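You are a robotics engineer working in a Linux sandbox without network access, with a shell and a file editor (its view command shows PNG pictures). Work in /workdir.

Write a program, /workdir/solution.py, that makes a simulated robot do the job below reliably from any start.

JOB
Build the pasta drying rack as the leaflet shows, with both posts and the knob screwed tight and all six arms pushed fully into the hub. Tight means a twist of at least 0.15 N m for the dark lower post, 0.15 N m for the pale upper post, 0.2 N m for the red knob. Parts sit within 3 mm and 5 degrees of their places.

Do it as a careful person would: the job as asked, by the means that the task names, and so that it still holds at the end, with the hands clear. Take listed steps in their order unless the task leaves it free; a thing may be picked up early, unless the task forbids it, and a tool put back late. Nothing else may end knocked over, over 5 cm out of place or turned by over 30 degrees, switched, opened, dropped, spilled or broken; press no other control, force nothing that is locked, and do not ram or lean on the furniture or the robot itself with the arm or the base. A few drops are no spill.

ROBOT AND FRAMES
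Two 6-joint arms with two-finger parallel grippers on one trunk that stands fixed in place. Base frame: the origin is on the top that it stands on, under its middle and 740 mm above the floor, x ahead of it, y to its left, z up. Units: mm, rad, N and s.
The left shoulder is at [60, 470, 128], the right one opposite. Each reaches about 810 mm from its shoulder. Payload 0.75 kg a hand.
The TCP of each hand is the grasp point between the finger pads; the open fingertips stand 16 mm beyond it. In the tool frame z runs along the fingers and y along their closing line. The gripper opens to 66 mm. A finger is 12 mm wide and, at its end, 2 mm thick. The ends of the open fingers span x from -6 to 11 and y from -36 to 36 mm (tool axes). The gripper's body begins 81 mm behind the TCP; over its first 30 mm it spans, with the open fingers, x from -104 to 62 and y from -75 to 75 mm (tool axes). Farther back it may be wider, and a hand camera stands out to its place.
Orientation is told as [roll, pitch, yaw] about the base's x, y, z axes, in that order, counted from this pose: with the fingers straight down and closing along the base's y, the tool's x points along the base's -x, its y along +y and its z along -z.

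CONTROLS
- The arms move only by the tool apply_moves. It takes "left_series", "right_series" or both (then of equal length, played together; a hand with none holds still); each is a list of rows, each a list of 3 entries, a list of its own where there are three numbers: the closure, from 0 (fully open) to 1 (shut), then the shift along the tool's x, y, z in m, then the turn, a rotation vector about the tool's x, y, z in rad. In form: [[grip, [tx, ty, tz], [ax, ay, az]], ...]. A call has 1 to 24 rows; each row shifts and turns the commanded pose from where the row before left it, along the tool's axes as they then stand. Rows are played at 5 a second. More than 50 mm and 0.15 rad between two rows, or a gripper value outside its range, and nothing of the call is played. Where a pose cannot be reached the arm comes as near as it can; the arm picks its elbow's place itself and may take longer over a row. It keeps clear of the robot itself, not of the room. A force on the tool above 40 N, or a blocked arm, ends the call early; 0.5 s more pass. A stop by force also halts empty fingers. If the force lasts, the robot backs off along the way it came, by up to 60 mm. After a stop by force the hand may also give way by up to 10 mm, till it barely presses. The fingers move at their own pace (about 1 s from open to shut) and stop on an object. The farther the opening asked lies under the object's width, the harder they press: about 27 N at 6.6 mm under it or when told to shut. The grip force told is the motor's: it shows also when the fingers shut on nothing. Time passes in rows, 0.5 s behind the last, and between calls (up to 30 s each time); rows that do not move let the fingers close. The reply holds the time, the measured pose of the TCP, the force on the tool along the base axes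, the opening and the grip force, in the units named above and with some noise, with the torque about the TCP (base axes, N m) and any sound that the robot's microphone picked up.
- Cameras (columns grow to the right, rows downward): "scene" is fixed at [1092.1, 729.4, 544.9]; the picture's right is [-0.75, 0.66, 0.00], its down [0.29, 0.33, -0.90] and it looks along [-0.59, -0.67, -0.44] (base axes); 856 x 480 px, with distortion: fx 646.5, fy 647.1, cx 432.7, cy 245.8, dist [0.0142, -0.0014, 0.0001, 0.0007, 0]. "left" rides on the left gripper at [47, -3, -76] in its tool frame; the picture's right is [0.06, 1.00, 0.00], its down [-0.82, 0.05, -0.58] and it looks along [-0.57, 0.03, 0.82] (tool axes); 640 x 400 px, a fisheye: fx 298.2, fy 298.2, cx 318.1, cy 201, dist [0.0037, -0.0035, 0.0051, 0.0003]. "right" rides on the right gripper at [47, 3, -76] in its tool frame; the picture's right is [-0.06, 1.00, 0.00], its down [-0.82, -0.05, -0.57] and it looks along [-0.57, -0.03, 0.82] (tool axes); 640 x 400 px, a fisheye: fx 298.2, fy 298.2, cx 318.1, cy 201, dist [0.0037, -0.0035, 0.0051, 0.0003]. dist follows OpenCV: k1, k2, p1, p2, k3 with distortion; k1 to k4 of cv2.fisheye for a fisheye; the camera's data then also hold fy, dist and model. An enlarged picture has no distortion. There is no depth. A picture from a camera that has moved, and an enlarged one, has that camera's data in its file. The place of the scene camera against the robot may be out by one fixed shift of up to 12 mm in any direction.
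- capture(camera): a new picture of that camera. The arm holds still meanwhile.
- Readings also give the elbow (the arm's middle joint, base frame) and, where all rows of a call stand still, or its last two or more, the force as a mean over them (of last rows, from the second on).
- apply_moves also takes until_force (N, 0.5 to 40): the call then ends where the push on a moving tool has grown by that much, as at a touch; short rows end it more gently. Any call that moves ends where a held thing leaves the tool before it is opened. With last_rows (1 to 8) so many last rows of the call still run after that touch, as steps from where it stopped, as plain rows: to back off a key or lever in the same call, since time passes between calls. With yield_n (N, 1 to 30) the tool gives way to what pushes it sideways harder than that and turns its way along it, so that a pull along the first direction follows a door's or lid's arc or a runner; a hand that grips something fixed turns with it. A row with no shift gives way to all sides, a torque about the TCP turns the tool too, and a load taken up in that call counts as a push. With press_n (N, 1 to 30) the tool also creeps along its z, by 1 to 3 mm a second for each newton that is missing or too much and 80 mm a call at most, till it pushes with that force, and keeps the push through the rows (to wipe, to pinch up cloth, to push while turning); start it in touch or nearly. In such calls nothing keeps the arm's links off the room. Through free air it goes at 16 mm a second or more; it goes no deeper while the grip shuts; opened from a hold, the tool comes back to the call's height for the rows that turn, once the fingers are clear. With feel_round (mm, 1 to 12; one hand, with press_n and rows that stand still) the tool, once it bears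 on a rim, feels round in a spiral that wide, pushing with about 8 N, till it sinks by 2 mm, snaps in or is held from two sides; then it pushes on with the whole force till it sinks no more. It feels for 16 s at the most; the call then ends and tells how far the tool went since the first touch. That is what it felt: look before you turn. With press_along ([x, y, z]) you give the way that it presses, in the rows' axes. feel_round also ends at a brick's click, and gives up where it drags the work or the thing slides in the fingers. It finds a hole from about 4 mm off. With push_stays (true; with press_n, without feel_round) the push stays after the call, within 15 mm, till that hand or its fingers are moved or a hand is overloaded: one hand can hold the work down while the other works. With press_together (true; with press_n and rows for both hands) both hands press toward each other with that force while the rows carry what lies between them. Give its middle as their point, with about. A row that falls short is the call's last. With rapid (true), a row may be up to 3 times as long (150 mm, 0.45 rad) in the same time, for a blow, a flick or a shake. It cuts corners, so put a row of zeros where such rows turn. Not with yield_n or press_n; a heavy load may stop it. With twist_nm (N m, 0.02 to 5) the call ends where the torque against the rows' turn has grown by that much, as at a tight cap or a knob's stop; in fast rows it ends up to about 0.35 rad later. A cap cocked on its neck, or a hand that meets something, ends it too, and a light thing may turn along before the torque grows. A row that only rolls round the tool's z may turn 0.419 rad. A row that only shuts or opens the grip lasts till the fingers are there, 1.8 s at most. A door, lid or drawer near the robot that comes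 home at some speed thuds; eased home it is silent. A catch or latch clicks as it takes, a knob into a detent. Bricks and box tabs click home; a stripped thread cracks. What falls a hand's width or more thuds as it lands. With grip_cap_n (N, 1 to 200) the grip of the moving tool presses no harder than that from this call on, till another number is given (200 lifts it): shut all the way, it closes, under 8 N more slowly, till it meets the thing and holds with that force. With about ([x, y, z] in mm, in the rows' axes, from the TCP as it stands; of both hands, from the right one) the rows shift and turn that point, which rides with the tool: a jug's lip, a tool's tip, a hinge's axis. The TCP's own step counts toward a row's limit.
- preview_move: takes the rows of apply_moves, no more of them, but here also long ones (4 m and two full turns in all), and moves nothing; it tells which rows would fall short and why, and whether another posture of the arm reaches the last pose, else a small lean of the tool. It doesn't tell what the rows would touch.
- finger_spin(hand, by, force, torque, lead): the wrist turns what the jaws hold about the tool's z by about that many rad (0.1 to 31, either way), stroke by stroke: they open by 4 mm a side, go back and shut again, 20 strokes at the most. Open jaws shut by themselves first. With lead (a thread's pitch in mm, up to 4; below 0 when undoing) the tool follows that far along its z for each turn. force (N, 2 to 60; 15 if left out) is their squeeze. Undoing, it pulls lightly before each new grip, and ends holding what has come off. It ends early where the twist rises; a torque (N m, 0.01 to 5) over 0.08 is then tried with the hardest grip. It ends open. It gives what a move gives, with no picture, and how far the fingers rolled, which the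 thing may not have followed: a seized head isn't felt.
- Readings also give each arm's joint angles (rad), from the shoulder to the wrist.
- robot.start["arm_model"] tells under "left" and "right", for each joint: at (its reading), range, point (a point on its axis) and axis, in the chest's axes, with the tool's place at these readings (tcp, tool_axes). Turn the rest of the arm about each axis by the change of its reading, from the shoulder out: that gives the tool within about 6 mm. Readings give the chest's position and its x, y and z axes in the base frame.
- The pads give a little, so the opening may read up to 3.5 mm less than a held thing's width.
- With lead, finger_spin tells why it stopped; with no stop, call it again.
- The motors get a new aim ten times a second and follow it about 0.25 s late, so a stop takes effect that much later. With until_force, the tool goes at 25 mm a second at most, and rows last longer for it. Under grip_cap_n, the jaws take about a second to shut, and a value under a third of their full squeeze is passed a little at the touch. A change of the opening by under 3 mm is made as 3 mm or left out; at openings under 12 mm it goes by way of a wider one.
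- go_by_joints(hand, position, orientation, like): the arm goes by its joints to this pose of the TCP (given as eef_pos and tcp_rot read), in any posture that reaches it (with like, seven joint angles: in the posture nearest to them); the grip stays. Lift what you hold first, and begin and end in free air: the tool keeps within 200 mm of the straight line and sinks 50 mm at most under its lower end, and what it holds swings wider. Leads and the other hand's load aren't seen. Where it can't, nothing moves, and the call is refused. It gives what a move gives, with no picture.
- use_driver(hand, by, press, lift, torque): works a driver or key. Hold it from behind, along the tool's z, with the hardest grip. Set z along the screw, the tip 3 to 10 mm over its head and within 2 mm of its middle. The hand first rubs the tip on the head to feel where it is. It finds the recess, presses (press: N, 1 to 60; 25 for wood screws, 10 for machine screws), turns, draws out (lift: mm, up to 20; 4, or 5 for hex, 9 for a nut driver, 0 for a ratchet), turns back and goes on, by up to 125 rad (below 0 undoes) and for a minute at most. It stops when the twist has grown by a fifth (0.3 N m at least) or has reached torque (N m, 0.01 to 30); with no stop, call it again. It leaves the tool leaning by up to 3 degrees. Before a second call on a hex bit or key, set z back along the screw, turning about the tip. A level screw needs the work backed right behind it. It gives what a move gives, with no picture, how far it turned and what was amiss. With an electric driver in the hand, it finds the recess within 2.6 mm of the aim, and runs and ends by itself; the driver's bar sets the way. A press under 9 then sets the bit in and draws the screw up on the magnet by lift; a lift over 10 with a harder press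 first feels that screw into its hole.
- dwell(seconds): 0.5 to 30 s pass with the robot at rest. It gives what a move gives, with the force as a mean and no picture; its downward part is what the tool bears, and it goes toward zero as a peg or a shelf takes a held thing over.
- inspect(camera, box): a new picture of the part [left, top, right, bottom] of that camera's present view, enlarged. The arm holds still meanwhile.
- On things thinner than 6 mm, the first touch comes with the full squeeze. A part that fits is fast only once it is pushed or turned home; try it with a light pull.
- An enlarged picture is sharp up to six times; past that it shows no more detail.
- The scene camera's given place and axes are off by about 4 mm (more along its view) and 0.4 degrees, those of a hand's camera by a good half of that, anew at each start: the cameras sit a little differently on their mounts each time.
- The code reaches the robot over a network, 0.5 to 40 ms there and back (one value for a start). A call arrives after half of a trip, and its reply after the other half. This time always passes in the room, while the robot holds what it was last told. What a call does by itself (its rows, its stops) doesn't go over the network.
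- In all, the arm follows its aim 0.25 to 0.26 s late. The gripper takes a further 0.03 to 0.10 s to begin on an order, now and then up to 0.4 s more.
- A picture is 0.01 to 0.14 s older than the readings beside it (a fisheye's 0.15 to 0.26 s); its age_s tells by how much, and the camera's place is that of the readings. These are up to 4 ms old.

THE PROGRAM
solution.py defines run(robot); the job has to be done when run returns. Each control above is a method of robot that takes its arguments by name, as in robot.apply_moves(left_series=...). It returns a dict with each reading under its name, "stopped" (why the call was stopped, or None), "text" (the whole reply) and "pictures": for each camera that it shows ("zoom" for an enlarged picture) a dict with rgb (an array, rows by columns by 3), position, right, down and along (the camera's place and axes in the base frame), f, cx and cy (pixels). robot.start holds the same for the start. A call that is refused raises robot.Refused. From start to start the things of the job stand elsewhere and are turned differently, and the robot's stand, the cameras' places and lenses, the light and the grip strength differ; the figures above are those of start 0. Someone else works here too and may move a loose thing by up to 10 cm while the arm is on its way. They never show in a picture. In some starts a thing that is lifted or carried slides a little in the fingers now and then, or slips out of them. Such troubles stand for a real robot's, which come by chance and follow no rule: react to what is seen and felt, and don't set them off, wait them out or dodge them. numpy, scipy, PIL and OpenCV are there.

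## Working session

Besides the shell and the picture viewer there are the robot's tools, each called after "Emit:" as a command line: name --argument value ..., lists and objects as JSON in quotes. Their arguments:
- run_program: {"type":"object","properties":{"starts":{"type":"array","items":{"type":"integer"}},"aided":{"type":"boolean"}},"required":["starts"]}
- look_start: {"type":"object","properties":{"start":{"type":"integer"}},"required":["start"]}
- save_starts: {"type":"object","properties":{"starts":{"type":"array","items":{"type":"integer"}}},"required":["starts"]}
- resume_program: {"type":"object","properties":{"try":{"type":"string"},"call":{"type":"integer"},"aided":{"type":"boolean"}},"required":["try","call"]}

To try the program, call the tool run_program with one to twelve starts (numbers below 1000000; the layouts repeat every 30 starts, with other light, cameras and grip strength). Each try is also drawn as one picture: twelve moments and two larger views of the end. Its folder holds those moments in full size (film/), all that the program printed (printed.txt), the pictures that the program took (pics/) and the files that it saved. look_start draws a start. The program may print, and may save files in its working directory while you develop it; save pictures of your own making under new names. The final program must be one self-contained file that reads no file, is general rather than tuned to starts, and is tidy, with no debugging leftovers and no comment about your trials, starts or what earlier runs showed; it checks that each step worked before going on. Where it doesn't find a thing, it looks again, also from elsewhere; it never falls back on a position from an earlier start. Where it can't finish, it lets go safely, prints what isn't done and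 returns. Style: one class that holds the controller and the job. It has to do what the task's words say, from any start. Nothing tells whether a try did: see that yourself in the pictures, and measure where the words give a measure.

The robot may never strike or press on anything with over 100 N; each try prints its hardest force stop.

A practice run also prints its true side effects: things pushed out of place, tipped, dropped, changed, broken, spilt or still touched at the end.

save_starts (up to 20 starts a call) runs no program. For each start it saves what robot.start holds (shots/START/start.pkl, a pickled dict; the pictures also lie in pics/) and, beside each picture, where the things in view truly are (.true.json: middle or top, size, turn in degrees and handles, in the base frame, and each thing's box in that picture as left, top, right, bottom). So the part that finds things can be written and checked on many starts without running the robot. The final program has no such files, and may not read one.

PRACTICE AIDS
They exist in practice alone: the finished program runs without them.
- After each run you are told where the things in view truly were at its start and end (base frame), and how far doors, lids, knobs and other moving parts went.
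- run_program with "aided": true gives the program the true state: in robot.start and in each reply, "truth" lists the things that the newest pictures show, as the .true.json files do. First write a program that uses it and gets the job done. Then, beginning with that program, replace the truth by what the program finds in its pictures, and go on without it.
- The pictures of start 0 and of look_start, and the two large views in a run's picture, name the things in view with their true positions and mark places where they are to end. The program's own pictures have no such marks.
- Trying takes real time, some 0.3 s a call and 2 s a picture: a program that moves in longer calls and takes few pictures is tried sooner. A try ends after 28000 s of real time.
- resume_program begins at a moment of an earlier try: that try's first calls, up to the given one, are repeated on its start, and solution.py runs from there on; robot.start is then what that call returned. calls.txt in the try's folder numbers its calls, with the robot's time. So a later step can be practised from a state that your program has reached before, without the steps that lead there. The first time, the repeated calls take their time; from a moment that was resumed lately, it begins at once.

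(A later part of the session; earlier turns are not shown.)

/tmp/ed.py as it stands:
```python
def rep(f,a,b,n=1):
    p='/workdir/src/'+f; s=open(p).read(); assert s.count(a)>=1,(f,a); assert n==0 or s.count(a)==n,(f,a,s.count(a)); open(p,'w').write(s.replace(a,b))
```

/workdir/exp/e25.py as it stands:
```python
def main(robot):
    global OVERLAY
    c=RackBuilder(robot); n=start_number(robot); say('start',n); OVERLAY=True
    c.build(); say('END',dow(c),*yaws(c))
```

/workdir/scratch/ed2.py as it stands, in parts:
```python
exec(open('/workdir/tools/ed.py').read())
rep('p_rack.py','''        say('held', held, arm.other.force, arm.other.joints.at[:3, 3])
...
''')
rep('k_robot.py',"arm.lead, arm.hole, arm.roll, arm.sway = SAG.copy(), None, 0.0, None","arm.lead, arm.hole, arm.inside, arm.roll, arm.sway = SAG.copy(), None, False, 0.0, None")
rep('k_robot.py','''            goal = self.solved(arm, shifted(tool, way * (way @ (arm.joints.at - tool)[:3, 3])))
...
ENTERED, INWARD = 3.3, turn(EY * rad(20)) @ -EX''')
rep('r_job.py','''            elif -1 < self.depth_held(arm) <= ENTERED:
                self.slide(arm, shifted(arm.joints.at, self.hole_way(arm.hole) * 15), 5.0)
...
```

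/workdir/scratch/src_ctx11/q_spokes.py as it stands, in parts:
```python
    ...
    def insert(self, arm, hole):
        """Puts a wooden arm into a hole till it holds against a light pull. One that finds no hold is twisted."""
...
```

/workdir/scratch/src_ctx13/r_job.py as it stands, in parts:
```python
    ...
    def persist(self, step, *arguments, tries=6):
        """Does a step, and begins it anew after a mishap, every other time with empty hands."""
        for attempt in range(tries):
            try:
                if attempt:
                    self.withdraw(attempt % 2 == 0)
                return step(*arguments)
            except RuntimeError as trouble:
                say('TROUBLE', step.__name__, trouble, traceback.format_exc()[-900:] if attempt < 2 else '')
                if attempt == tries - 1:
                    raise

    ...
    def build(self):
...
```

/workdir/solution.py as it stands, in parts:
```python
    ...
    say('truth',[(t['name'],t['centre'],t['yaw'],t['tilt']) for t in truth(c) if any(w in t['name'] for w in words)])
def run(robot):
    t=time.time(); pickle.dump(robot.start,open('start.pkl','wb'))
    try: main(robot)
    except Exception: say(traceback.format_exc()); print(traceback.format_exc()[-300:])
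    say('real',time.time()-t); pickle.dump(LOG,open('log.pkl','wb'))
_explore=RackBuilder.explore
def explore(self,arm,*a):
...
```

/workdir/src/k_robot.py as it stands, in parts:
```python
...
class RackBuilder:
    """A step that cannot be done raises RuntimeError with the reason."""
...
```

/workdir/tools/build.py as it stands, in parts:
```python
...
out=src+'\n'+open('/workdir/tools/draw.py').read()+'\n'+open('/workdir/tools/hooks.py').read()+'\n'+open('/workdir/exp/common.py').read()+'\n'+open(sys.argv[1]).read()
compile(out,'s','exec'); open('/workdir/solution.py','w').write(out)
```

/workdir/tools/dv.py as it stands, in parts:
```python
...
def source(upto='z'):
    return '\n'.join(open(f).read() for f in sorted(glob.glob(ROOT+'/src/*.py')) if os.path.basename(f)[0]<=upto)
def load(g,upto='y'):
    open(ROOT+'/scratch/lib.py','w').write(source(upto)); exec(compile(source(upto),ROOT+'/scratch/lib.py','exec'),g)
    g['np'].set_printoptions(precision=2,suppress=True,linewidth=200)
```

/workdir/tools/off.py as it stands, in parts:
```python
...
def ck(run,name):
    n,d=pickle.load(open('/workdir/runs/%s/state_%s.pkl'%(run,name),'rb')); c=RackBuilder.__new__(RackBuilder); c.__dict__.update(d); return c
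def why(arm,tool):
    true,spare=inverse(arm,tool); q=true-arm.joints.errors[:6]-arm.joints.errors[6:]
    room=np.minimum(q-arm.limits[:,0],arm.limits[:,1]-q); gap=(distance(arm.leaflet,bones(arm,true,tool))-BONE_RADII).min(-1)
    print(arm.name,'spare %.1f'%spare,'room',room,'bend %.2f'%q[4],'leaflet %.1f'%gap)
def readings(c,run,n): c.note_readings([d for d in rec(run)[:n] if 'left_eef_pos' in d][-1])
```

```bash
cd /workdir; for d in runs/029_* runs/030_*; do echo "${d#runs/} $(grep -h 'TROUBLE\|transfer\|STOP' $d/log.txt | sed 's/Traceback.*//; s/TROUBLE //; s/^\(\[[0-9]*\]\) transfer.*/\1 transfer/; s/STOP.*/STOP/' | cut -c1-70 | tr '\n' ';' | cut -c1-420)"; done
```

```text
029_start38 
029_start60 [47]   STOP;
029_start61 [47]   STOP;[236] transfer;[866] fit_pair the left arm cannot reach its goal File "solution.py", ;[884] fit_pair the hub or the wooden arm before it is not seen ;[903]   STOP;[1171] straighten a wooden arm does not stand straight ;[1345] fit_pair the hub or a wooden arm at it is not seen where it sho;[1445] fit_pair the hub or a wooden arm at it is not seen where it sho;[1548] fit_pair the hub or a wooden arm at it i
029_start63 
029_start64 
029_start66 [1106] fit_pair the left arm cannot reach its goal ;[1109]   STOP;[1109] fit_pair the left arm was stopped on its way ;[1114]   STOP;[1114] fit_pair the right arm was stopped on its way ;[1127] fit_pair the foot is not to be found ;[1129] fit_pair there is no free place for the wooden arm ;[1129] add_pair there is no free place for the wooden arm ;[1140] fit_pair the foot is not to be found ;[1151] fit_pair the foot 
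029_start67 [47]   STOP;[74]   STOP;[93]   STOP;[125]   STOP;[144]   STOP;[162]   STOP;[181]   STOP;[204]   STOP;[216] transfer;[219] transfer;[222] transfer;[225] transfer;[228] transfer;[231] transfer;[231] add_to_rack the lower post cannot be picked up ;[239] transfer;[242] transfer;[245] transfer;[248] transfer;[251] transfer;[254] transfer;[254] add_to_rack the lower post cannot be picked up ;[262] transfer;[265] transfer;[
029_start69 [49]   STOP;[68]   STOP;[87]   STOP;
029_start72 [44]   STOP;
029_start73 [46]   STOP;[72]   STOP;[92]   STOP;[438] transfer;[775] straighten a wooden arm does not stand straight ;
029_start75 [239]   STOP;[239] add_to_rack the fingers have lost the part that they were turnin;
029_start78 [863]   STOP;[1050]   STOP;
030_start100 [935] straighten a wooden arm does not stand straight ;[1100]   STOP;
030_start101 [489] add_to_rack the knob cannot be picked up ;[581] add_to_rack the knob cannot be picked up ;[662] add_to_rack the knob cannot be picked up ;[753] add_to_rack the knob cannot be picked up ;[835] add_to_rack the knob cannot be picked up ;[923] add_to_rack the knob cannot be picked up ;
030_start104 [863]   STOP;[896]   STOP;
030_start106 
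030_start107 
030_start109 [696] fit_pair the left arm cannot reach its goal le) > ENTERED for wi;
030_start38 [360] add_to_rack the fingers have lost the part that they were turnin;[365]   STOP;[365] add_to_rack the right arm was stopped on its way ;[1159]   STOP;
030_start61 
030_start66 
030_start67 [70]   STOP;[703] straighten a wooden arm does not stand straight ;[746] straighten a wooden arm does not stand straight ;[782] straighten a wooden arm does not stand straight ;[782] add_pair a wooden arm does not stand straight ;[910] straighten the hub or a wooden arm at it is not seen where it sh;[1306] straighten a wooden arm does not stand straight ;[1341] straighten a wooden arm does not stand straight ;[1378] 
030_start92 
030_start95 [50]   STOP;[69]   STOP;[759]   STOP;[767] straighten the left hand does not get to a wooden arm ;[772] straighten the left hand does not get to a wooden arm ;[775] straighten the left hand does not get to a wooden arm ;[775] add_pair the left hand does not get to a wooden arm ;[862]   STOP;[870] straighten the left hand does not get to a wooden arm ;[875] straighten the left hand does not get to a wooden arm ;[878] 
```

```bash
cd /workdir; grep -h STOP runs/030_start95/log.txt runs/030_start67/log.txt runs/030_start38/log.txt| cut -c1-200; python3 - <<'E'
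import pickle,numpy as np
np.set_printoptions(precision=1,suppress=True,linewidth=200)
for run,ns in (('030_start95',range(46,53)),('030_start67',range(66,73))):
    R=pickle.load(open('runs/%s/log.pkl'%run,'rb'))
    for n in ns:
        d=R[n-1]
        if d['call']=='apply_moves':
            h=[k for k in d['kw']][0].split('_')[0]; print(n,h,len(d['kw'][h+'_series']),d[h+'_eef_pos'],d[h+'_ft_force'],d[h+'_opening'],d['stopped'] and d['text'][:0])
        else: print(n,d['call'])
E
sed -n '/\[69[0-9]\]/p;/\[70[0-9]\]/p' runs/030_start109/log.txt | cut -c1-200 | head -24
```

```text
[50]   STOP stopped in row 9 (right hand): the held thing left the tool; the commanded pose is now the measured one
[69]   STOP stopped in row 12 (right hand): the held thing left the tool; the commanded pose is now the measured one
[759]   STOP stopped in row 5 (left hand): the force on the tool passed its limit at 40 N (the readings are from after the stop); the commanded pose is now the measured one
[862]   STOP stopped in row 3 (left hand): the force on the tool passed its limit at 40 N (the readings are from after the stop); the commanded pose is now the measured one
[70]   STOP stopped in row 17 (left hand): the held thing left the tool; the commanded pose is now the measured one
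[1490]   STOP stopped in row 3 (left hand): the force on the tool passed its limit at 40 N (the readings are from after the stop); the commanded pose is now the measured one
[365]   STOP stopped in row 6 (right hand): the held thing left the tool; the commanded pose is now the measured one
[1159]   STOP stopped in row 5 (left hand): the force on the tool passed its limit at 40 N (the readings are from after the stop); the commanded pose is now the measured one
46 right 6 [554.6, 88.3, 40.8] [-4.0, -3.1, -1.7] 30.0 None
47 right 6 [554.4, 88.4, 40.7] [3.7, 2.9, -1.4] 30.0 None
48 right 6 [554.7, 88.1, 42.3] [-8.0, -5.6, -0.4] 30.0 None
49 right 1 [554.7, 88.3, 43.3] [-10.6, -8.5, -1.0] 7.2 None
50 right 22 [497.0, 79.9, 41.3] [-5.5, -4.6, 0.8] 0.0 
51 right 6 [497.4, 81.2, 45.8] [6.6, 5.8, -6.6] 0.0 None
52 right 1 [497.4, 81.4, 46.5] [8.1, 8.4, -6.3] 30.0 None
66 inspect
67 left 7 [625.2, -29.9, 42.3] [-12.9, 9.0, 2.3] 30.0 None
68 left 6 [623.6, -29.9, 38.9] [-2.5, 1.5, 1.4] 30.0 None
69 left 1 [623.8, -29.6, 39.0] [-3.7, 1.9, 3.2] 7.3 None
70 left 24 [531.2, -20.4, 39.0] [0.5, 0.7, -0.3] 0.0 
71 left 6 [532.5, -19.9, 42.7] [9.0, -8.4, -6.8] 0.0 None
72 left 1 [532.7, -20.0, 43.6] [7.8, -7.4, -7.9] 30.0 None
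[696]   look 0.7s pale+[[10/10]/[71/72]] hub+[[133/135]/[243/248]] knob+[[64/72]/[116/125]] arm+[[92/104]/[145/147]] tool 1.2 0.0
[696]   look 0.0s  tool 0.0 0.0
[696] TROUBLE fit_pair the left arm cannot reach its goal le) > ENTERED for wiggle in (0, 0.9, 1.6)) or self.try_depth(arm, -4) > 1.5:
[700]   look 0.9s pale+[[23/26]/[71/72]] hub+[[121/125]/[244/245]] knob+[[57/65]/[116/130]] arm+[[101/106]/[149/149]] tool 0.3 0.0
[700]   look 0.0s  tool 0.0 0.0
[704]   look 0.1s foot+[[238/254]][ 0.4  0.1 -0. ] tool 0.4 0.0
[705]   look 0.2s pale+[[72/73]][-0.6 -0.1 -0. ] hub+[[245/246]][-0.7 -0.1 -0. ] knob+[[120/133]][-0.7 -0.1 -0. ] tool 0.0 0.0
[705]   look 0.0s  tool 0.0 0.0
[709]   look 0.7s pale+[[9/10]/[72/73]] hub+[[159/163]/[246/248]] knob+[[37/37]/[118/129]] arm+[[91/97]/[148/149]] tool 0.5 0.0
[709]   look 0.0s  tool 0.0 0.0
```

```bash
cd /workdir; cat > scratch/t.py <<'E'
exec(open('/workdir/tools/off.py').read())
for run,n,ckn in (('030_start109',696,'knob'),('029_start66',1106,'pair4'),('029_start61',866,'pair2')):
    c=ck(run,ckn); readings(c,run,n); why(c.left,c.left.joints.at); print(c.left.joints.at[:3,3],c.foot.at[:3,3])
E
python3 scratch/t.py; grep -A14 "TROUBLE fit_pair the left arm cannot" runs/030_start109/log.txt | grep -v look | head -16 | cut -c1-150
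```

```text
left spare 7.1 room [2.27 0.52 0.48 2.98 0.35 2.35] bend 1.85 leaflet 89.9
[430.14  73.27 226.3 ] [430.13 -39.34  -0.65]
left spare 22.2 room [2.02 0.64 0.71 2.87 0.73 2.72] bend 1.47 leaflet 134.1
[382.42   5.26 229.47] [406.13 -90.63  -0.04]
left spare 21.6 room [2.2  0.68 0.7  2.95 0.45 2.65] bend 1.75 leaflet 74.3
[384.33  73.4  239.34] [413.32 -27.08  -0.15]
[696] TROUBLE fit_pair the left arm cannot reach its goal le) > ENTERED for wiggle in (0, 0.9, 1.6)) or self.try_depth(arm, -4) > 1.5:
       ~~~^^^^^^^^^^^^^^^^^^^^^^^^^^^^^^^^^^^^^^^^^^^^^^^^^^^^^^^^^^^^^^^^^^^^^^^^
  File "solution.py", line 2308, in <genexpr>
    if any(self.try_depth(arm, 5.5, wiggle) > ENTERED for wiggle in (0, 0.9, 1.6)) or self.try_depth(arm, -4) > 1.5:
           ~~~~~~~~~~~~~~^^^^^^^^^^^^^^^^^^
  File "solution.py", line 2295, in try_depth
    self.glide([(arm, self.line(arm, tool) + list(self.solved(arm, np.array(circle + [tool]))))], 2.5, False)
                      ~~~~~~~~~^^^^^^^^^^^
  File "solution.py", line 1256, in line
    return [*way[np.isfinite(costs)][:-1], self.solved(arm, tool)]
                                           ~~~~~~~~~~~^^^^^^^^^^^
  File "solution.py", line 1248, in solved
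    raise RuntimeError(f"the {arm.name} arm cannot reach its goal")
RuntimeError: the left arm cannot reach its goal
```

```bash
cd /workdir; python3 - <<'E'
exec(open('/workdir/tools/ed.py').read())
rep('r_job.py','except RuntimeError as trouble:','except MISHAPS as trouble:',0)
rep('k_robot.py','''1000.0

''','''1000.0
MISHAPS = (RuntimeError, ValueError)

''')
E
cat > tools/final.py <<'E'
# python3 tools/final.py [out] -> the program without the dev lines
import sys,re; sys.path.insert(0,'/workdir/tools'); import dv
lines=[l for l in dv.source('y').split('\n') if not re.match(r'\s*say\(',l)]
src='\n'.join(lines).rstrip()+'\n\n\ndef run(robot):\n    RackBuilder(robot).build()\n'
src=src.replace('''            except MISHAPS as trouble:
                if attempt''','''            except MISHAPS:
                if attempt''')
src=re.sub(r'\n{4,}','\n\n\n',src)
compile(src,'s','exec'); open(sys.argv[1] if len(sys.argv)>1 else '/workdir/solution.py','w').write(src)
E
python3 tools/final.py scratch/final.py; wc scratch/final.py; python3 -m pyflakes scratch/final.py 2>&1 | head; awk 'length>130' scratch/final.py | wc -l; python3 tools/build.py exp/e25.py; tools/mocks.sh 4 7
```

```text
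  2617  17223 137324 scratch/final.py
python3.13: No module named pyflakes
4
4 sim 1683 calls 668 real 22 hand gap 37.0 
7 sim 1888 calls 782 real 21 hand gap 35.0 [107] explore left 2 0.5s;[146] explore left 2 0.2s;[437] TROUBLE finish_pair mock Traceback (most recent call last):;RuntimeError: mock;[441] TROUBLE finish_pair mock Traceback (most recent call last):;RuntimeError: mock;[443] TROUBLE finish_pair mock ;[443] TROUBLE add_pair mock Traceback (most recent call last):;RuntimeError: mock; 
```

Emit:
run_program --starts '[104,100,67,95,101,38,120,123,124,129,132,133]' --aided true

```text
start 104: the program ran to its end; ended at 2084 s after 1120 calls; force stops 1, the hardest at 40 N; side effects: none; picture: runs/031_start104/film.png
truly, at the start (base frame, mm): marble foot middle [568.0, 54.0, 19.0], turned 89.0 degrees; six-sided hub middle [475.0, -216.0, 23.0], turned 92.0 degrees; wooden arm middle [562.0, 310.0, 23.0], turned 96.0 degrees; wooden arm middle [558.0, -258.0, 23.0], turned 92.0 degrees; wooden arm middle [611.0, 315.0, 23.0], turned 96.0 degrees; wooden arm middle [608.0, -256.0, 23.0], turned 92.0 degrees; wooden arm middle [661.0, 320.0, 23.0], turned 96.0 degrees; wooden arm middle [658.0, -254.0, 23.0], turned 92.0 degrees; dark lower post middle [474.0, -316.0, 62.0], turned 92.0 degrees; pale upper post middle [353.0, 449.0, 15.0], turned 85.0 degrees; red knob middle [353.0, 339.0, 17.0], turned -132.0 degrees
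truly, at the end (base frame, mm): marble foot middle [436.0, -19.0, 19.0], turned -85.0 degrees; six-sided hub middle [436.0, -20.0, 232.0], turned 45.0 degrees; wooden arm middle [515.0, -40.0, 226.0], turned -15.0 degrees; wooden arm middle [357.0, 2.0, 226.0], turned -16.0 degrees; wooden arm middle [493.0, 38.0, 227.0], turned 45.0 degrees; wooden arm middle [414.0, 59.0, 228.0], turned 105.0 degrees; wooden arm middle [456.0, -99.0, 227.0], turned 105.0 degrees; dark lower post middle [436.0, -19.0, 81.0], turned 11.0 degrees; pale upper post middle [436.0, -19.0, 193.0], turned 173.0 degrees; red knob middle [436.0, -19.0, 267.0], turned 162.0 degrees; blue parts tray middle [567.0, 311.0, 12.0], turned 96.0 degrees
truly, parts that move: brown carton back bottom flap turns from 90 (shut) to 0 (open) degrees: 0 at the start, 0 to 0 on the way, 0 at the end; brown carton right bottom flap turns from 90 (shut) to 0 (open) degrees: -0 at the start, -0 to -0 on the way, -0 at the end; brown carton front bottom flap turns from 90 (shut) to 0 (open) degrees: 0 at the start, 0 to 0 on the way, 0 at the end; brown carton left bottom flap turns from 90 (shut) to 0 (open) degrees: 0 at the start, 0 to 0 on the way, 0 at the end
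The drying rack is built.

start 100: the program ran to its end; ended at 2088 s after 1099 calls; force stops 0; side effects: none; picture: runs/031_start100/film.png
truly, at the start (base frame, mm): marble foot middle [478.0, 89.0, 19.0], turned -43.0 degrees; six-sided hub middle [432.0, -223.0, 23.0], turned 71.0 degrees; wooden arm middle [528.0, 350.0, 23.0], turned 90.0 degrees; wooden arm middle [494.0, -293.0, 23.0], turned 71.0 degrees; wooden arm middle [578.0, 350.0, 23.0], turned 90.0 degrees; wooden arm middle [541.0, -309.0, 23.0], turned 71.0 degrees; wooden arm middle [628.0, 351.0, 23.0], turned 90.0 degrees; wooden arm middle [588.0, -326.0, 23.0], turned 71.0 degrees; dark lower post middle [394.0, -316.0, 62.0], turned 71.0 degrees; pale upper post middle [478.0, 322.0, 20.0], turned 121.0 degrees; red knob middle [358.0, 407.0, 17.0], turned 55.0 degrees; pasta drying rack leaflet middle [194.0, -63.0, 133.0], turned 95.0 degrees; blue parts tray middle [498.0, -294.0, 12.0], turned 71.0 degrees; blue parts tray middle [532.0, 350.0, 12.0], turned 90.0 degrees
truly, at the end (base frame, mm): marble foot middle [400.0, 8.0, 19.0], turned -164.0 degrees; six-sided hub middle [400.0, 8.0, 232.0], turned -132.0 degrees; wooden arm middle [480.0, -8.0, 227.0], turned -12.0 degrees; wooden arm middle [320.0, 25.0, 226.0], turned -11.0 degrees; wooden arm middle [453.0, 70.0, 227.0], turned 49.0 degrees; wooden arm middle [346.0, -53.0, 228.0], turned 48.0 degrees; wooden arm middle [375.0, 86.0, 228.0], turned 108.0 degrees; wooden arm middle [426.0, -69.0, 228.0], turned 109.0 degrees; dark lower post middle [400.0, 8.0, 81.0], turned 123.0 degrees; pale upper post middle [400.0, 8.0, 193.0], turned -70.0 degrees; red knob middle [400.0, 8.0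, 267.0], turned 155.0 degrees; blue parts tray middle [535.0, 351.0, 12.0], turned 90.0 degrees; blue parts tray middle [500.0, -295.0, 12.0], turned 71.0 degrees
The drying rack is built.

start 67: the program ran to its end; ended at 2094 s after 1138 calls; force stops 0; side effects: none; picture: runs/031_start67/film.png
truly, at the start (base frame, mm): marble foot middle [624.0, -35.0, 19.0], turned -90.0 degrees; six-sided hub middle [434.0, -316.0, 23.0], turned 73.0 degrees; wooden arm middle [494.0, 297.0, 23.0], turned 98.0 degrees; wooden arm middle [498.0, -383.0, 23.0], turned 73.0 degrees; wooden arm middle [544.0, 304.0, 23.0], turned 98.0 degrees; wooden arm middle [546.0, -398.0, 23.0], turned 73.0 degrees; wooden arm middle [593.0, 311.0, 23.0], turned 98.0 degrees; wooden arm middle [594.0, -412.0, 23.0], turned 73.0 degrees; dark lower post middle [400.0, -410.0, 62.0], turned 73.0 degrees; pale upper post middle [379.0, 346.0, 74.0], turned 71.0 degrees; red knob middle [385.0, 236.0, 22.0], turned -154.0 degrees; blue parts tray middle [498.0, 297.0, 12.0], turned 98.0 degrees; blue parts tray middle [502.0, -384.0, 12.0], turned 73.0 degrees; pasta drying rack leaflet middle [198.0, -139.0, 133.0], turned 97.0 degrees
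truly, at the end (base frame, mm): marble foot middle [415.0, -70.0, 19.0], turned 142.0 degrees; six-sided hub middle [415.0, -70.0, 232.0], turned -133.0 degrees; wooden arm middle [494.0, -89.0, 227.0], turned -13.0 degrees; wooden arm middle [336.0, -52.0, 226.0], turned -13.0 degrees; wooden arm middle [471.0, -11.0, 227.0], turned 47.0 degrees; wooden arm middle [360.0, -130.0, 227.0], turned 47.0 degrees; wooden arm middle [392.0, 8.0, 227.0], turned 107.0 degrees; wooden arm middle [438.0, -148.0, 227.0], turned 107.0 degrees; dark lower post middle [415.0, -70.0, 81.0], turned 48.0 degrees; pale upper post middle [415.0, -70.0, 193.0], turned -162.0 degrees; red knob middle [415.0, -70.0, 267.0], turned 161.0 degrees; blue parts tray middle [505.0, -385.0, 12.0], turned 73.0 degrees; blue parts tray middle [499.0, 298.0, 12.0], turned 98.0 degrees; pasta drying rack leaflet middle [198.0, -139.0, 133.0], turned 97.0 degrees
The drying rack is built.

start 95: the program ran to its end; ended at 2381 s after 1282 calls; force stops 0; side effects: none; picture: runs/031_start95/film.png
truly, at the start (base frame, mm): marble foot middle [557.0, 98.0, 19.0], turned -72.0 degrees; six-sided hub middle [422.0, -227.0, 23.0], turned 98.0 degrees; wooden arm middle [492.0, 369.0, 23.0], turned 89.0 degrees; wooden arm middle [509.0, -259.0, 23.0], turned 98.0 degrees; wooden arm middle [542.0, 368.0, 23.0], turned 89.0 degrees; wooden arm middle [558.0, -252.0, 23.0], turned 98.0 degrees; wooden arm middle [592.0, 367.0, 23.0], turned 89.0 degrees; wooden arm middle [608.0, -245.0, 23.0], turned 98.0 degrees; dark lower post middle [432.0, -326.0, 62.0], turned 98.0 degrees; pale upper post middle [680.0, 333.0, 15.0], turned 76.0 degrees; red knob middle [386.0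, 348.0, 22.0], turned -131.0 degrees; blue parts tray middle [496.0, 369.0, 12.0], turned 89.0 degrees; pasta drying rack leaflet middle [214.0, 163.0, 133.0], turned 95.0 degrees; blue parts tray middle [513.0, -259.0, 12.0], turned 98.0 degrees
truly, at the end (base frame, mm): marble foot middle [453.0, 79.0, 19.0], turned 164.0 degrees; six-sided hub middle [453.0, 78.0, 232.0], turned 114.0 degrees; wooden arm middle [535.0, 69.0, 227.0], turned -7.0 degrees; wooden arm middle [372.0, 87.0, 226.0], turned -7.0 degrees; wooden arm middle [502.0, 145.0, 227.0], turned 54.0 degrees; wooden arm middle [405.0, 13.0, 226.0], turned 53.0 degrees; wooden arm middle [420.0, 153.0, 227.0], turned 114.0 degrees; wooden arm middle [486.0, 4.0, 227.0], turned 114.0 degrees; dark lower post middle [453.0, 79.0, 81.0], turned 105.0 degrees; pale upper post middle [453.0, 79.0, 193.0], turned 59.0 degrees; red knob middle [453.0, 79.0, 267.0], turned -149.0 degrees; blue parts tray middle [498.0, 369.0, 12.0], turned 89.0 degrees; pasta drying rack leaflet middle [214.0, 163.0, 133.0], turned 95.0 degrees; blue parts tray middle [514.0, -259.0, 12.0], turned 98.0 degrees
The drying rack is built.

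start 101: the program ran to its end; ended at 1984 s after 1076 calls; force stops 0; side effects: none; picture: runs/031_start101/film.png
truly, at the start (base frame, mm): marble foot middle [567.0, 44.0, 19.0], turned -77.0 degrees; six-sided hub middle [427.0, -269.0, 23.0], turned 93.0 degrees; wooden arm middle [516.0, 305.0, 23.0], turned 90.0 degrees; wooden arm middle [511.0, -310.0, 23.0], turned 93.0 degrees; wooden arm middle [566.0, 305.0, 23.0], turned 90.0 degrees; wooden arm middle [561.0, -307.0, 23.0], turned 93.0 degrees; wooden arm middle [616.0, 305.0, 23.0], turned 90.0 degrees; wooden arm middle [611.0, -305.0, 23.0], turned 93.0 degrees; dark lower post middle [427.0, -369.0, 62.0], turned 93.0 degrees; pale upper post middle [354.0, 275.0, 15.0], turned -93.0 degrees; red knob middle [679.0, 380.0, 17.0], turned -15.0 degrees; pasta drying rack leaflet middle [203.0, 92.0, 133.0], turned 95.0 degrees; blue parts tray middle [515.0, -310.0, 12.0], turned 93.0 degrees; blue parts tray middle [520.0, 305.0, 12.0], turned 90.0 degrees
truly, at the end (base frame, mm): marble foot middle [422.0, 0.0, 19.0], turned 140.0 degrees; six-sided hub middle [422.0, 0.0, 232.0], turned 44.0 degrees; wooden arm middle [501.0, -22.0, 227.0], turned -16.0 degrees; wooden arm middle [344.0, 23.0, 226.0], turned -17.0 degrees; wooden arm middle [481.0, 57.0, 227.0], turned 44.0 degrees; wooden arm middle [363.0, -56.0, 227.0], turned 43.0 degrees; wooden arm middle [403.0, 79.0, 228.0], turned 104.0 degrees; wooden arm middle [441.0, -79.0, 227.0], turned 103.0 degrees; dark lower post middle [422.0, 0.0, 81.0], turned -69.0 degrees; pale upper post middle [422.0, 0.0, 193.0], turned -34.0 degrees; red knob middle [422.0, 0.0, 267.0], turned -176.0 degrees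; blue parts tray middle [514.0, -310.0, 12.0], turned 93.0 degrees; blue parts tray middle [521.0, 305.0, 12.0], turned 90.0 degrees
The drying rack is built.

start 38: the program ran to its end; ended at 1995 s after 1113 calls; force stops 0; side effects: none; picture: runs/031_start38/film.png
truly, at the start (base frame, mm): marble foot middle [462.0, 71.0, 19.0], turned -40.0 degrees; six-sided hub middle [431.0, -204.0, 23.0], turned 70.0 degrees; wooden arm middle [501.0, 340.0, 23.0], turned 95.0 degrees; wooden arm middle [492.0, -274.0, 23.0], turned 70.0 degrees; wooden arm middle [550.0, 345.0, 23.0], turned 95.0 degrees; wooden arm middle [539.0, -291.0, 23.0], turned 70.0 degrees; wooden arm middle [600.0, 349.0, 23.0], turned 95.0 degrees; wooden arm middle [586.0, -308.0, 23.0], turned 70.0 degrees; dark lower post middle [393.0, -297.0, 62.0], turned 70.0 degrees; pale upper post middle [427.0, 411.0, 20.0], turned -94.0 degrees; red knob middle [420.0, 317.0, 22.0], turned 107.0 degrees; blue parts tray middle [504.0, 340.0, 12.0], turned 95.0 degrees; blue parts tray middle [496.0, -276.0, 12.0], turned 70.0 degrees
truly, at the end (base frame, mm): marble foot middle [408.0, -17.0, 19.0], turned 179.0 degrees; six-sided hub middle [408.0, -16.0, 232.0], turned 48.0 degrees; wooden arm middle [488.0, -32.0, 226.0], turned -12.0 degrees; wooden arm middle [328.0, 0.0, 226.0], turned -12.0 degrees; wooden arm middle [461.0, 45.0, 227.0], turned 49.0 degrees; wooden arm middle [353.0, -77.0, 229.0], turned 48.0 degrees; wooden arm middle [382.0, 61.0, 228.0], turned 108.0 degrees; wooden arm middle [433.0, -94.0, 228.0], turned 108.0 degrees; dark lower post middle [408.0, -17.0, 81.0], turned 2.0 degrees; pale upper post middle [408.0, -17.0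, 193.0], turned -26.0 degrees; red knob middle [408.0, -17.0, 267.0], turned 48.0 degrees; blue parts tray middle [505.0, 340.0, 12.0], turned 95.0 degrees; blue parts tray middle [496.0, -276.0, 12.0], turned 70.0 degrees
truly, parts that move: brown carton back bottom flap turns from 90 (shut) to 0 (open) degrees: 0 at the start, 0 to 0 on the way, 0 at the end; brown carton right bottom flap turns from 90 (shut) to 0 (open) degrees: -0 at the start, -0 to -0 on the way, -0 at the end; brown carton front bottom flap turns from 90 (shut) to 0 (open) degrees: 0 at the start, 0 to 0 on the way, 0 at the end; brown carton left bottom flap turns from 90 (shut) to 0 (open) degrees: 0 at the start, 0 to 0 on the way, 0 at the end
The drying rack is built.

start 120: the program ran to its end; ended at 2058 s after 1127 calls; force stops 0; side effects: none; picture: runs/031_start120/film.png
truly, at the start (base frame, mm): marble foot middle [563.0, 69.0, 19.0], turned -149.0 degrees; six-sided hub middle [469.0, -221.0, 23.0], turned 98.0 degrees; wooden arm middle [521.0, 338.0, 23.0], turned 90.0 degrees; wooden arm middle [556.0, -255.0, 23.0], turned 98.0 degrees; wooden arm middle [571.0, 338.0, 23.0], turned 90.0 degrees; wooden arm middle [605.0, -247.0, 23.0], turned 98.0 degrees; wooden arm middle [621.0, 338.0, 23.0], turned 90.0 degrees; wooden arm middle [655.0, -240.0, 23.0], turned 98.0 degrees; dark lower post middle [478.0, -321.0, 62.0], turned 98.0 degrees; pale upper post middle [407.0, 369.0, 20.0], turned -91.0 degrees; red knob middle [353.0, 332.0, 17.0], turned -30.0 degrees; blue parts tray middle [525.0, 338.0, 12.0], turned 90.0 degrees; pasta drying rack leaflet middle [218.0, 25.0, 133.0], turned 92.0 degrees
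truly, at the end (base frame, mm): marble foot middle [411.0, -23.0, 19.0], turned 60.0 degrees; six-sided hub middle [411.0, -24.0, 232.0], turned 108.0 degrees; wooden arm middle [491.0, -41.0, 226.0], turned -12.0 degrees; wooden arm middle [331.0, -7.0, 227.0], turned -12.0 degrees; wooden arm middle [465.0, 37.0, 227.0], turned 48.0 degrees; wooden arm middle [357.0, -85.0, 227.0], turned 48.0 degrees; wooden arm middle [386.0, 54.0, 228.0], turned 108.0 degrees; wooden arm middle [436.0, -101.0, 227.0], turned 108.0 degrees; dark lower post middle [411.0, -23.0, 81.0], turned -69.0 degrees; pale upper post middle [411.0, -23.0, 193.0], turned 46.0 degrees; red knob middle [411.0, -23.0, 267.0], turned -110.0 degrees; blue parts tray middle [525.0, 338.0, 12.0], turned 90.0 degrees; blue parts tray middle [560.0, -254.0, 12.0], turned 98.0 degrees
The drying rack is built.

start 123: the program ran to its end; ended at 2143 s after 1173 calls; force stops 0; side effects: none; picture: runs/031_start123/film.png
truly, at the start (base frame, mm): marble foot middle [577.0, 75.0, 19.0], turned 117.0 degrees; six-sided hub middle [434.0, -224.0, 23.0], turned 83.0 degrees; wooden arm middle [519.0, 400.0, 23.0], turned 91.0 degrees; wooden arm middle [509.0, -278.0, 23.0], turned 83.0 degrees; wooden arm middle [569.0, 401.0, 23.0], turned 91.0 degrees; wooden arm middle [559.0, -284.0, 23.0], turned 83.0 degrees; wooden arm middle [619.0, 402.0, 23.0], turned 91.0 degrees; wooden arm middle [608.0, -290.0, 23.0], turned 83.0 degrees; dark lower post middle [417.0, -323.0, 62.0], turned 83.0 degrees; pale upper post middle [480.0, 451.0, 20.0], turned -124.0 degrees; red knob middle [367.0, 381.0, 17.0], turned -76.0 degrees; pasta drying rack leaflet middle [218.0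, 62.0, 133.0], turned 82.0 degrees; blue parts tray middle [523.0, 400.0, 12.0], turned 91.0 degrees; blue parts tray middle [513.0, -279.0, 12.0], turned 83.0 degrees
truly, at the end (base frame, mm): marble foot middle [417.0, -22.0, 19.0], turned -43.0 degrees; six-sided hub middle [416.0, -22.0, 232.0], turned 46.0 degrees; wooden arm middle [495.0, -42.0, 226.0], turned -15.0 degrees; wooden arm middle [337.0, -2.0, 227.0], turned -15.0 degrees; wooden arm middle [474.0, 36.0, 227.0], turned 45.0 degrees; wooden arm middle [359.0, -80.0, 227.0], turned 45.0 degrees; wooden arm middle [394.0, 56.0, 227.0], turned 105.0 degrees; wooden arm middle [437.0, -101.0, 227.0], turned 105.0 degrees; dark lower post middle [417.0, -22.0, 81.0], turned 19.0 degrees; pale upper post middle [417.0, -22.0, 193.0], turned -61.0 degrees; red knob middle [417.0, -22.0, 267.0], turned -128.0 degrees; blue parts tray middle [523.0, 401.0, 12.0], turned 91.0 degrees; blue parts tray middle [513.0, -279.0, 12.0], turned 83.0 degrees
The drying rack is built.

start 124: the program ran to its end; ended at 2802 s after 1593 calls; force stops 1, the hardest at 40 N; side effects: none; picture: runs/031_start124/film.png
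truly, at the start (base frame, mm): marble foot middle [474.0, -37.0, 19.0], turned 23.0 degrees; six-sided hub middle [479.0, -295.0, 23.0], turned 76.0 degrees; wooden arm middle [507.0, 284.0, 23.0], turned 99.0 degrees; wooden arm middle [548.0, -358.0, 23.0], turned 76.0 degrees; wooden arm middle [556.0, 292.0, 23.0], turned 99.0 degrees; wooden arm middle [596.0, -369.0, 23.0], turned 76.0 degrees; wooden arm middle [605.0, 300.0, 23.0], turned 99.0 degrees; wooden arm middle [645.0, -381.0, 23.0], turned 76.0 degrees; dark lower post middle [451.0, -391.0, 62.0], turned 76.0 degrees; pale upper post middle [335.0, 314.0, 17.0], turned 119.0 degrees; red knob middle [450.0, 347.0, 22.0], turned 39.0 degrees; blue parts tray middle [510.0, 285.0, 12.0], turned 99.0 degrees; pasta drying rack leaflet middle [239.0, -33.0, 133.0], turned 91.0 degrees; blue parts tray middle [551.0, -358.0, 12.0], turned 76.0 degrees
truly, at the end (base frame, mm): marble foot middle [465.0, 18.0, 19.0], turned -104.0 degrees; six-sided hub middle [465.0, 18.0, 232.0], turned -74.0 degrees; wooden arm middle [544.0, -2.0, 226.0], turned -14.0 degrees; wooden arm middle [386.0, 38.0, 227.0], turned -14.0 degrees; wooden arm middle [522.0, 76.0, 227.0], turned 45.0 degrees; wooden arm middle [407.0, -40.0, 227.0], turned 44.0 degrees; wooden arm middle [443.0, 97.0, 228.0], turned 106.0 degrees; wooden arm middle [487.0, -61.0, 227.0], turned 106.0 degrees; dark lower post middle [465.0, 18.0, 81.0], turned -81.0 degrees; pale upper post middle [465.0, 18.0, 193.0], turned -117.0 degrees; red knob middle [465.0, 18.0, 267.0], turned 122.0 degrees; blue parts tray middle [554.0, -359.0, 12.0], turned 76.0 degrees; blue parts tray middle [512.0, 285.0, 12.0], turned 99.0 degrees
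The drying rack is built.

start 129: the program ran to its end; ended at 2164 s after 1168 calls; force stops 1, the hardest at 40 N; side effects: none; picture: runs/031_start129/film.png
truly, at the start (base frame, mm): marble foot middle [520.0, -17.0, 19.0], turned 44.0 degrees; six-sided hub middle [452.0, -305.0, 23.0], turned 95.0 degrees; wooden arm middle [535.0, 279.0, 23.0], turned 97.0 degrees; wooden arm middle [537.0, -342.0, 23.0], turned 95.0 degrees; wooden arm middle [585.0, 286.0, 23.0], turned 97.0 degrees; wooden arm middle [587.0, -338.0, 23.0], turned 95.0 degrees; wooden arm middle [634.0, 292.0, 23.0], turned 97.0 degrees; wooden arm middle [637.0, -333.0, 23.0], turned 95.0 degrees; dark lower post middle [456.0, -405.0, 62.0], turned 95.0 degrees; pale upper post middle [340.0, 171.0, 15.0], turned 75.0 degrees; red knob middle [429.0, 334.0, 22.0], turned -111.0 degrees; pasta drying rack leaflet middle [174.0, -80.0, 133.0], turned 94.0 degrees; blue parts tray middle [539.0, 280.0, 12.0], turned 97.0 degrees; blue parts tray middle [541.0, -342.0, 12.0], turned 95.0 degrees
truly, at the end (base frame, mm): marble foot middle [388.0, -1.0, 19.0], turned -67.0 degrees; six-sided hub middle [388.0, -1.0, 232.0], turned 104.0 degrees; wooden arm middle [467.0, -24.0, 227.0], turned -16.0 degrees; wooden arm middle [310.0, 21.0, 227.0], turned -16.0 degrees; wooden arm middle [447.0, 55.0, 227.0], turned 44.0 degrees; wooden arm middle [329.0, -58.0, 227.0], turned 44.0 degrees; wooden arm middle [369.0, 78.0, 228.0], turned 104.0 degrees; wooden arm middle [407.0, -81.0, 228.0], turned 104.0 degrees; dark lower post middle [388.0, -1.0, 81.0], turned 132.0 degrees; pale upper post middle [388.0, -1.0, 193.0], turned -35.0 degrees; red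 knob middle [388.0, -1.0, 267.0], turned -24.0 degrees; blue parts tray middle [542.0, -343.0, 12.0], turned 95.0 degrees; blue parts tray middle [539.0, 280.0, 12.0], turned 97.0 degrees
The drying rack is built.

start 132: the program ran to its end; ended at 2190 s after 1201 calls; force stops 0; side effects: none; picture: runs/031_start132/film.png
truly, at the start (base frame, mm): marble foot middle [517.0, 55.0, 19.0], turned -103.0 degrees; six-sided hub middle [482.0, -209.0, 23.0], turned 96.0 degrees; wooden arm middle [527.0, 349.0, 23.0], turned 80.0 degrees; wooden arm middle [568.0, -245.0, 23.0], turned 96.0 degrees; wooden arm middle [576.0, 340.0, 23.0], turned 80.0 degrees; wooden arm middle [617.0, -239.0, 23.0], turned 96.0 degrees; wooden arm middle [626.0, 332.0, 23.0], turned 80.0 degrees; wooden arm middle [667.0, -234.0, 23.0], turned 96.0 degrees; dark lower post middle [488.0, -309.0, 62.0], turned 96.0 degrees; pale upper post middle [481.0, 405.0, 20.0], turned -143.0 degrees; red knob middle [459.0, 311.0, 22.0], turned 66.0 degrees; pasta drying rack leaflet middle [211.0, -63.0, 133.0], turned 98.0 degrees; blue parts tray middle [531.0, 348.0, 12.0], turned 80.0 degrees; blue parts tray middle [572.0, -244.0, 12.0], turned 96.0 degrees
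truly, at the end (base frame, mm): marble foot middle [417.0, -9.0, 19.0], turned 137.0 degrees; six-sided hub middle [417.0, -9.0, 232.0], turned -15.0 degrees; wooden arm middle [496.0, -30.0, 226.0], turned -15.0 degrees; wooden arm middle [339.0, 12.0, 226.0], turned -16.0 degrees; wooden arm middle [474.0, 49.0, 227.0], turned 46.0 degrees; wooden arm middle [360.0, -67.0, 227.0], turned 45.0 degrees; wooden arm middle [397.0, 69.0, 227.0], turned 105.0 degrees; wooden arm middle [439.0, -88.0, 227.0], turned 106.0 degrees; dark lower post middle [417.0, -9.0, 81.0], turned -44.0 degrees; pale upper post middle [417.0, -9.0, 193.0], turned 41.0 degrees; red knob middle [417.0, -9.0, 267.0], turned -170.0 degrees; blue parts tray middle [532.0, 348.0, 12.0], turned 80.0 degrees
The drying rack is built.

start 133: the program ran to its end; ended at 1972 s after 1055 calls; force stops 0; side effects: none; picture: runs/031_start133/film.png
truly, at the start (base frame, mm): marble foot middle [483.0, 112.0, 19.0], turned 170.0 degrees; six-sided hub middle [458.0, -209.0, 23.0], turned 97.0 degrees; wooden arm middle [512.0, 359.0, 23.0], turned 91.0 degrees; wooden arm middle [544.0, -244.0, 23.0], turned 97.0 degrees; wooden arm middle [562.0, 360.0, 23.0], turned 91.0 degrees; wooden arm middle [594.0, -239.0, 23.0], turned 97.0 degrees; wooden arm middle [612.0, 360.0, 23.0], turned 91.0 degrees; wooden arm middle [644.0, -233.0, 23.0], turned 97.0 degrees; dark lower post middle [465.0, -309.0, 62.0], turned 97.0 degrees; pale upper post middle [433.0, 446.0, 74.0], turned 72.0 degrees; red knob middle [300.0, 396.0, 17.0], turned 81.0 degrees; blue parts tray middle [516.0, 359.0, 12.0], turned 91.0 degrees; pasta drying rack leaflet middle [174.0, 121.0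, 133.0], turned 89.0 degrees; blue parts tray middle [548.0, -244.0, 12.0], turned 97.0 degrees
truly, at the end (base frame, mm): marble foot middle [404.0, 33.0, 19.0], turned 61.0 degrees; six-sided hub middle [404.0, 33.0, 232.0], turned 44.0 degrees; wooden arm middle [483.0, 12.0, 227.0], turned -15.0 degrees; wooden arm middle [325.0, 54.0, 227.0], turned -15.0 degrees; wooden arm middle [462.0, 90.0, 228.0], turned 44.0 degrees; wooden arm middle [346.0, -24.0, 227.0], turned 44.0 degrees; wooden arm middle [384.0, 112.0, 228.0], turned 104.0 degrees; wooden arm middle [425.0, -46.0, 227.0], turned 105.0 degrees; dark lower post middle [404.0, 33.0, 81.0], turned -89.0 degrees; pale upper post middle [404.0, 33.0, 193.0], turned -155.0 degrees; red knob middle [404.0, 33.0, 267.0], turned -82.0 degrees; blue parts tray middle [517.0, 359.0, 12.0], turned 91.0 degrees; pasta drying rack leaflet middle [174.0, 121.0, 133.0], turned 89.0 degrees
truly, parts that move: brown carton back wall turns from 90 (shut) to 0 (open) degrees: 178 at the start, 178 to 178 on the way, 178 at the end; brown carton back bottom flap turns from 90 (shut) to 0 (open) degrees: 0 at the start, 0 to 0 on the way, 0 at the end; brown carton right bottom flap turns from 90 (shut) to 0 (open) degrees: -0 at the start, -0 to -0 on the way, -0 at the end; brown carton left wall turns from 90 (shut) to 0 (open) degrees: 2 at the start, 2 to 2 on the way, 2 at the end; brown carton front bottom flap turns from 90 (shut) to 0 (open) degrees: 0 at the start, 0 to 0 on the way, 0 at the end; brown carton left bottom flap turns from 90 (shut) to 0 (open) degrees: 0 at the start, 0 to 0 on the way, 0 at the end
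The drying rack is built.
```

```bash
cd /workdir; cp -r src scratch/src_ctx15; for d in runs/031_*; do echo "${d#runs/031_start} $(grep -h 'TROUBLE\|transfer\|STOP' $d/log.txt | sed 's/Traceback.*//; s/TROUBLE //; s/^\(\[[0-9]*\]\) transfer.*/\1 transfer/; s/STOP.*held thing.*/slip/; s/STOP.*/STOP/' | cut -c1-70 | tr '\n' ';' | cut -c1-420)"; done; grep -h "END" runs/031_*/log.txt | sed 's/yaw[-0-9]* //g; s/ t[0-9]*//g; s/low.*//' | cut -c1-260
```

```text
100 
101 
104 [1075]   STOP;
120 
123 
124 [722]   STOP;[778]   STOP;[1053] finish_pair a wooden arm does not stand straight ;
129 [936]   STOP;
132 
133 [358] transfer;
38 [330] add_to_rack the fingers have lost the part that they were turnin;
67 [48]   slip;
95 [49]   slip;[67]   slip;[328] add_to_rack the left arm cannot reach its goal tion.py", line 20;[346] add_to_rack the upper post cannot be brought to its place as it ;[516] add_to_rack the hub cannot be brought to its place as it is held;
[1099] END hub ([400.0, 8.0, 232.0], -132.0, 0) | az-11 r81.6 lat1.0 z227 | az168 r81.8 lat0.0 z226 | az49 r81.6 lat2.1 z227 | az-132 r81.5 lat0.7 z228 | az108 r81.9 lat-0.3 z228 | az-71 r81.3 lat0.9 z228 
[1076] END hub ([422.0, 0.0, 232.0], 44.0, 0) | az-16 r82.0 lat0.6 z227 | az164 r81.3 lat-0.6 z226 | az44 r82.0 lat0.0 z227 | az-136 r81.3 lat-0.7 z227 | az104 r81.3 lat-0.7 z228 | az-76 r81.3 lat-0.7 z227 
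[1120] END hub ([436.0, -20.0, 232.0], 45.0, 0) | az-14 r81.5 lat1.1 z226 | az164 r82.0 lat-0.8 z226 | az45 r81.3 lat0.7 z227 | az-135 r81.3 lat-0.7 z227 | az106 r82.0 lat0.8 z228 | az-76 r81.5 lat-1.1 z227 
[1127] END hub ([411.0, -24.0, 232.0], 108.0, 0) | az-12 r81.8 lat0.0 z226 | az168 r81.8 lat0.0 z227 | az48 r81.5 lat0.7 z227 | az-132 r81.5 lat0.7 z227 | az108 r81.9 lat-0.3 z228 | az-72 r81.0 lat-0.0 z227 
[1173] END hub ([416.0, -22.0, 232.0], 46.0, 0) | az-14 r81.5 lat-0.3 z226 | az166 r81.5 lat-0.3 z227 | az45 r82.0 lat-1.4 z227 | az-135 r81.3 lat-0.7 z227 | az106 r81.0 lat-0.4 z227 | az-75 r81.7 lat-1.6 z227 
[1593] END hub ([465.0, 18.0, 232.0], -74.0, 0) | az-14 r81.5 lat-0.3 z226 | az166 r81.5 lat-0.3 z227 | az45 r81.3 lat-0.7 z227 | az-135 r82.0 lat-1.4 z227 | az106 r82.0 lat-0.6 z228 | az-74 r82.0 lat-0.6 z227 
[1168] END hub ([388.0, -1.0, 232.0], 104.0, 0) | az-16 r82.3 lat-0.3 z227 | az164 r81.0 lat0.4 z227 | az44 r81.3 lat-0.7 z227 | az-136 r82.0 lat0.0 z227 | az104 r81.3 lat-0.7 z228 | az-77 r82.2 lat-0.9 z228 
[1201] END hub ([417.0, -9.0, 232.0], -15.0, 0) | az-15 r81.7 lat0.2 z226 | az165 r80.8 lat-0.1 z226 | az45 r81.3 lat0.7 z227 | az-135 r81.3 lat0.7 z227 | az104 r80.5 lat-0.9 z227 | az-74 r82.0 lat0.8 z227 
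[1055] END hub ([404.0, 33.0, 232.0], 44.0, 0) | az-15 r81.7 lat1.6 z227 | az165 r81.7 lat1.6 z227 | az45 r81.3 lat0.7 z228 | az-135 r81.3 lat0.7 z227 | az104 r81.5 lat0.3 z228 | az-75 r81.7 lat1.3 z227 
[1113] END hub ([408.0, -16.0, 232.0], 48.0, 0) | az-11 r81.6 lat1.0 z226 | az169 r81.6 lat1.0 z226 | az49 r80.8 lat1.4 z227 | az-132 r82.1 lat-0.1 z229 | az109 r81.3 lat0.9 z228 | az-72 r81.9 lat-0.3 z228 
[1138] END hub ([415.0, -70.0, 232.0], -133.0, 0) | az-14 r81.3 lat-0.7 z227 | az167 r81.0 lat0.2 z226 | az46 r81.3 lat-0.7 z227 | az-133 r81.4 lat0.7 z227 | az106 r81.3 lat-0.8 z227 | az-74 r81.3 lat-0.8 z227 
[1282] END hub ([453.0, 78.0, 232.0], 114.0, 0) | az-6 r82.5 lat-0.4 z227 | az174 r81.5 lat-0.5 z226 | az54 r83.0 lat-0.3 z227 | az-126 r80.8 lat-0.6 z226 | az114 r81.9 lat-0.4 z227 | az-66 r81.0 lat0.0 z227 
```

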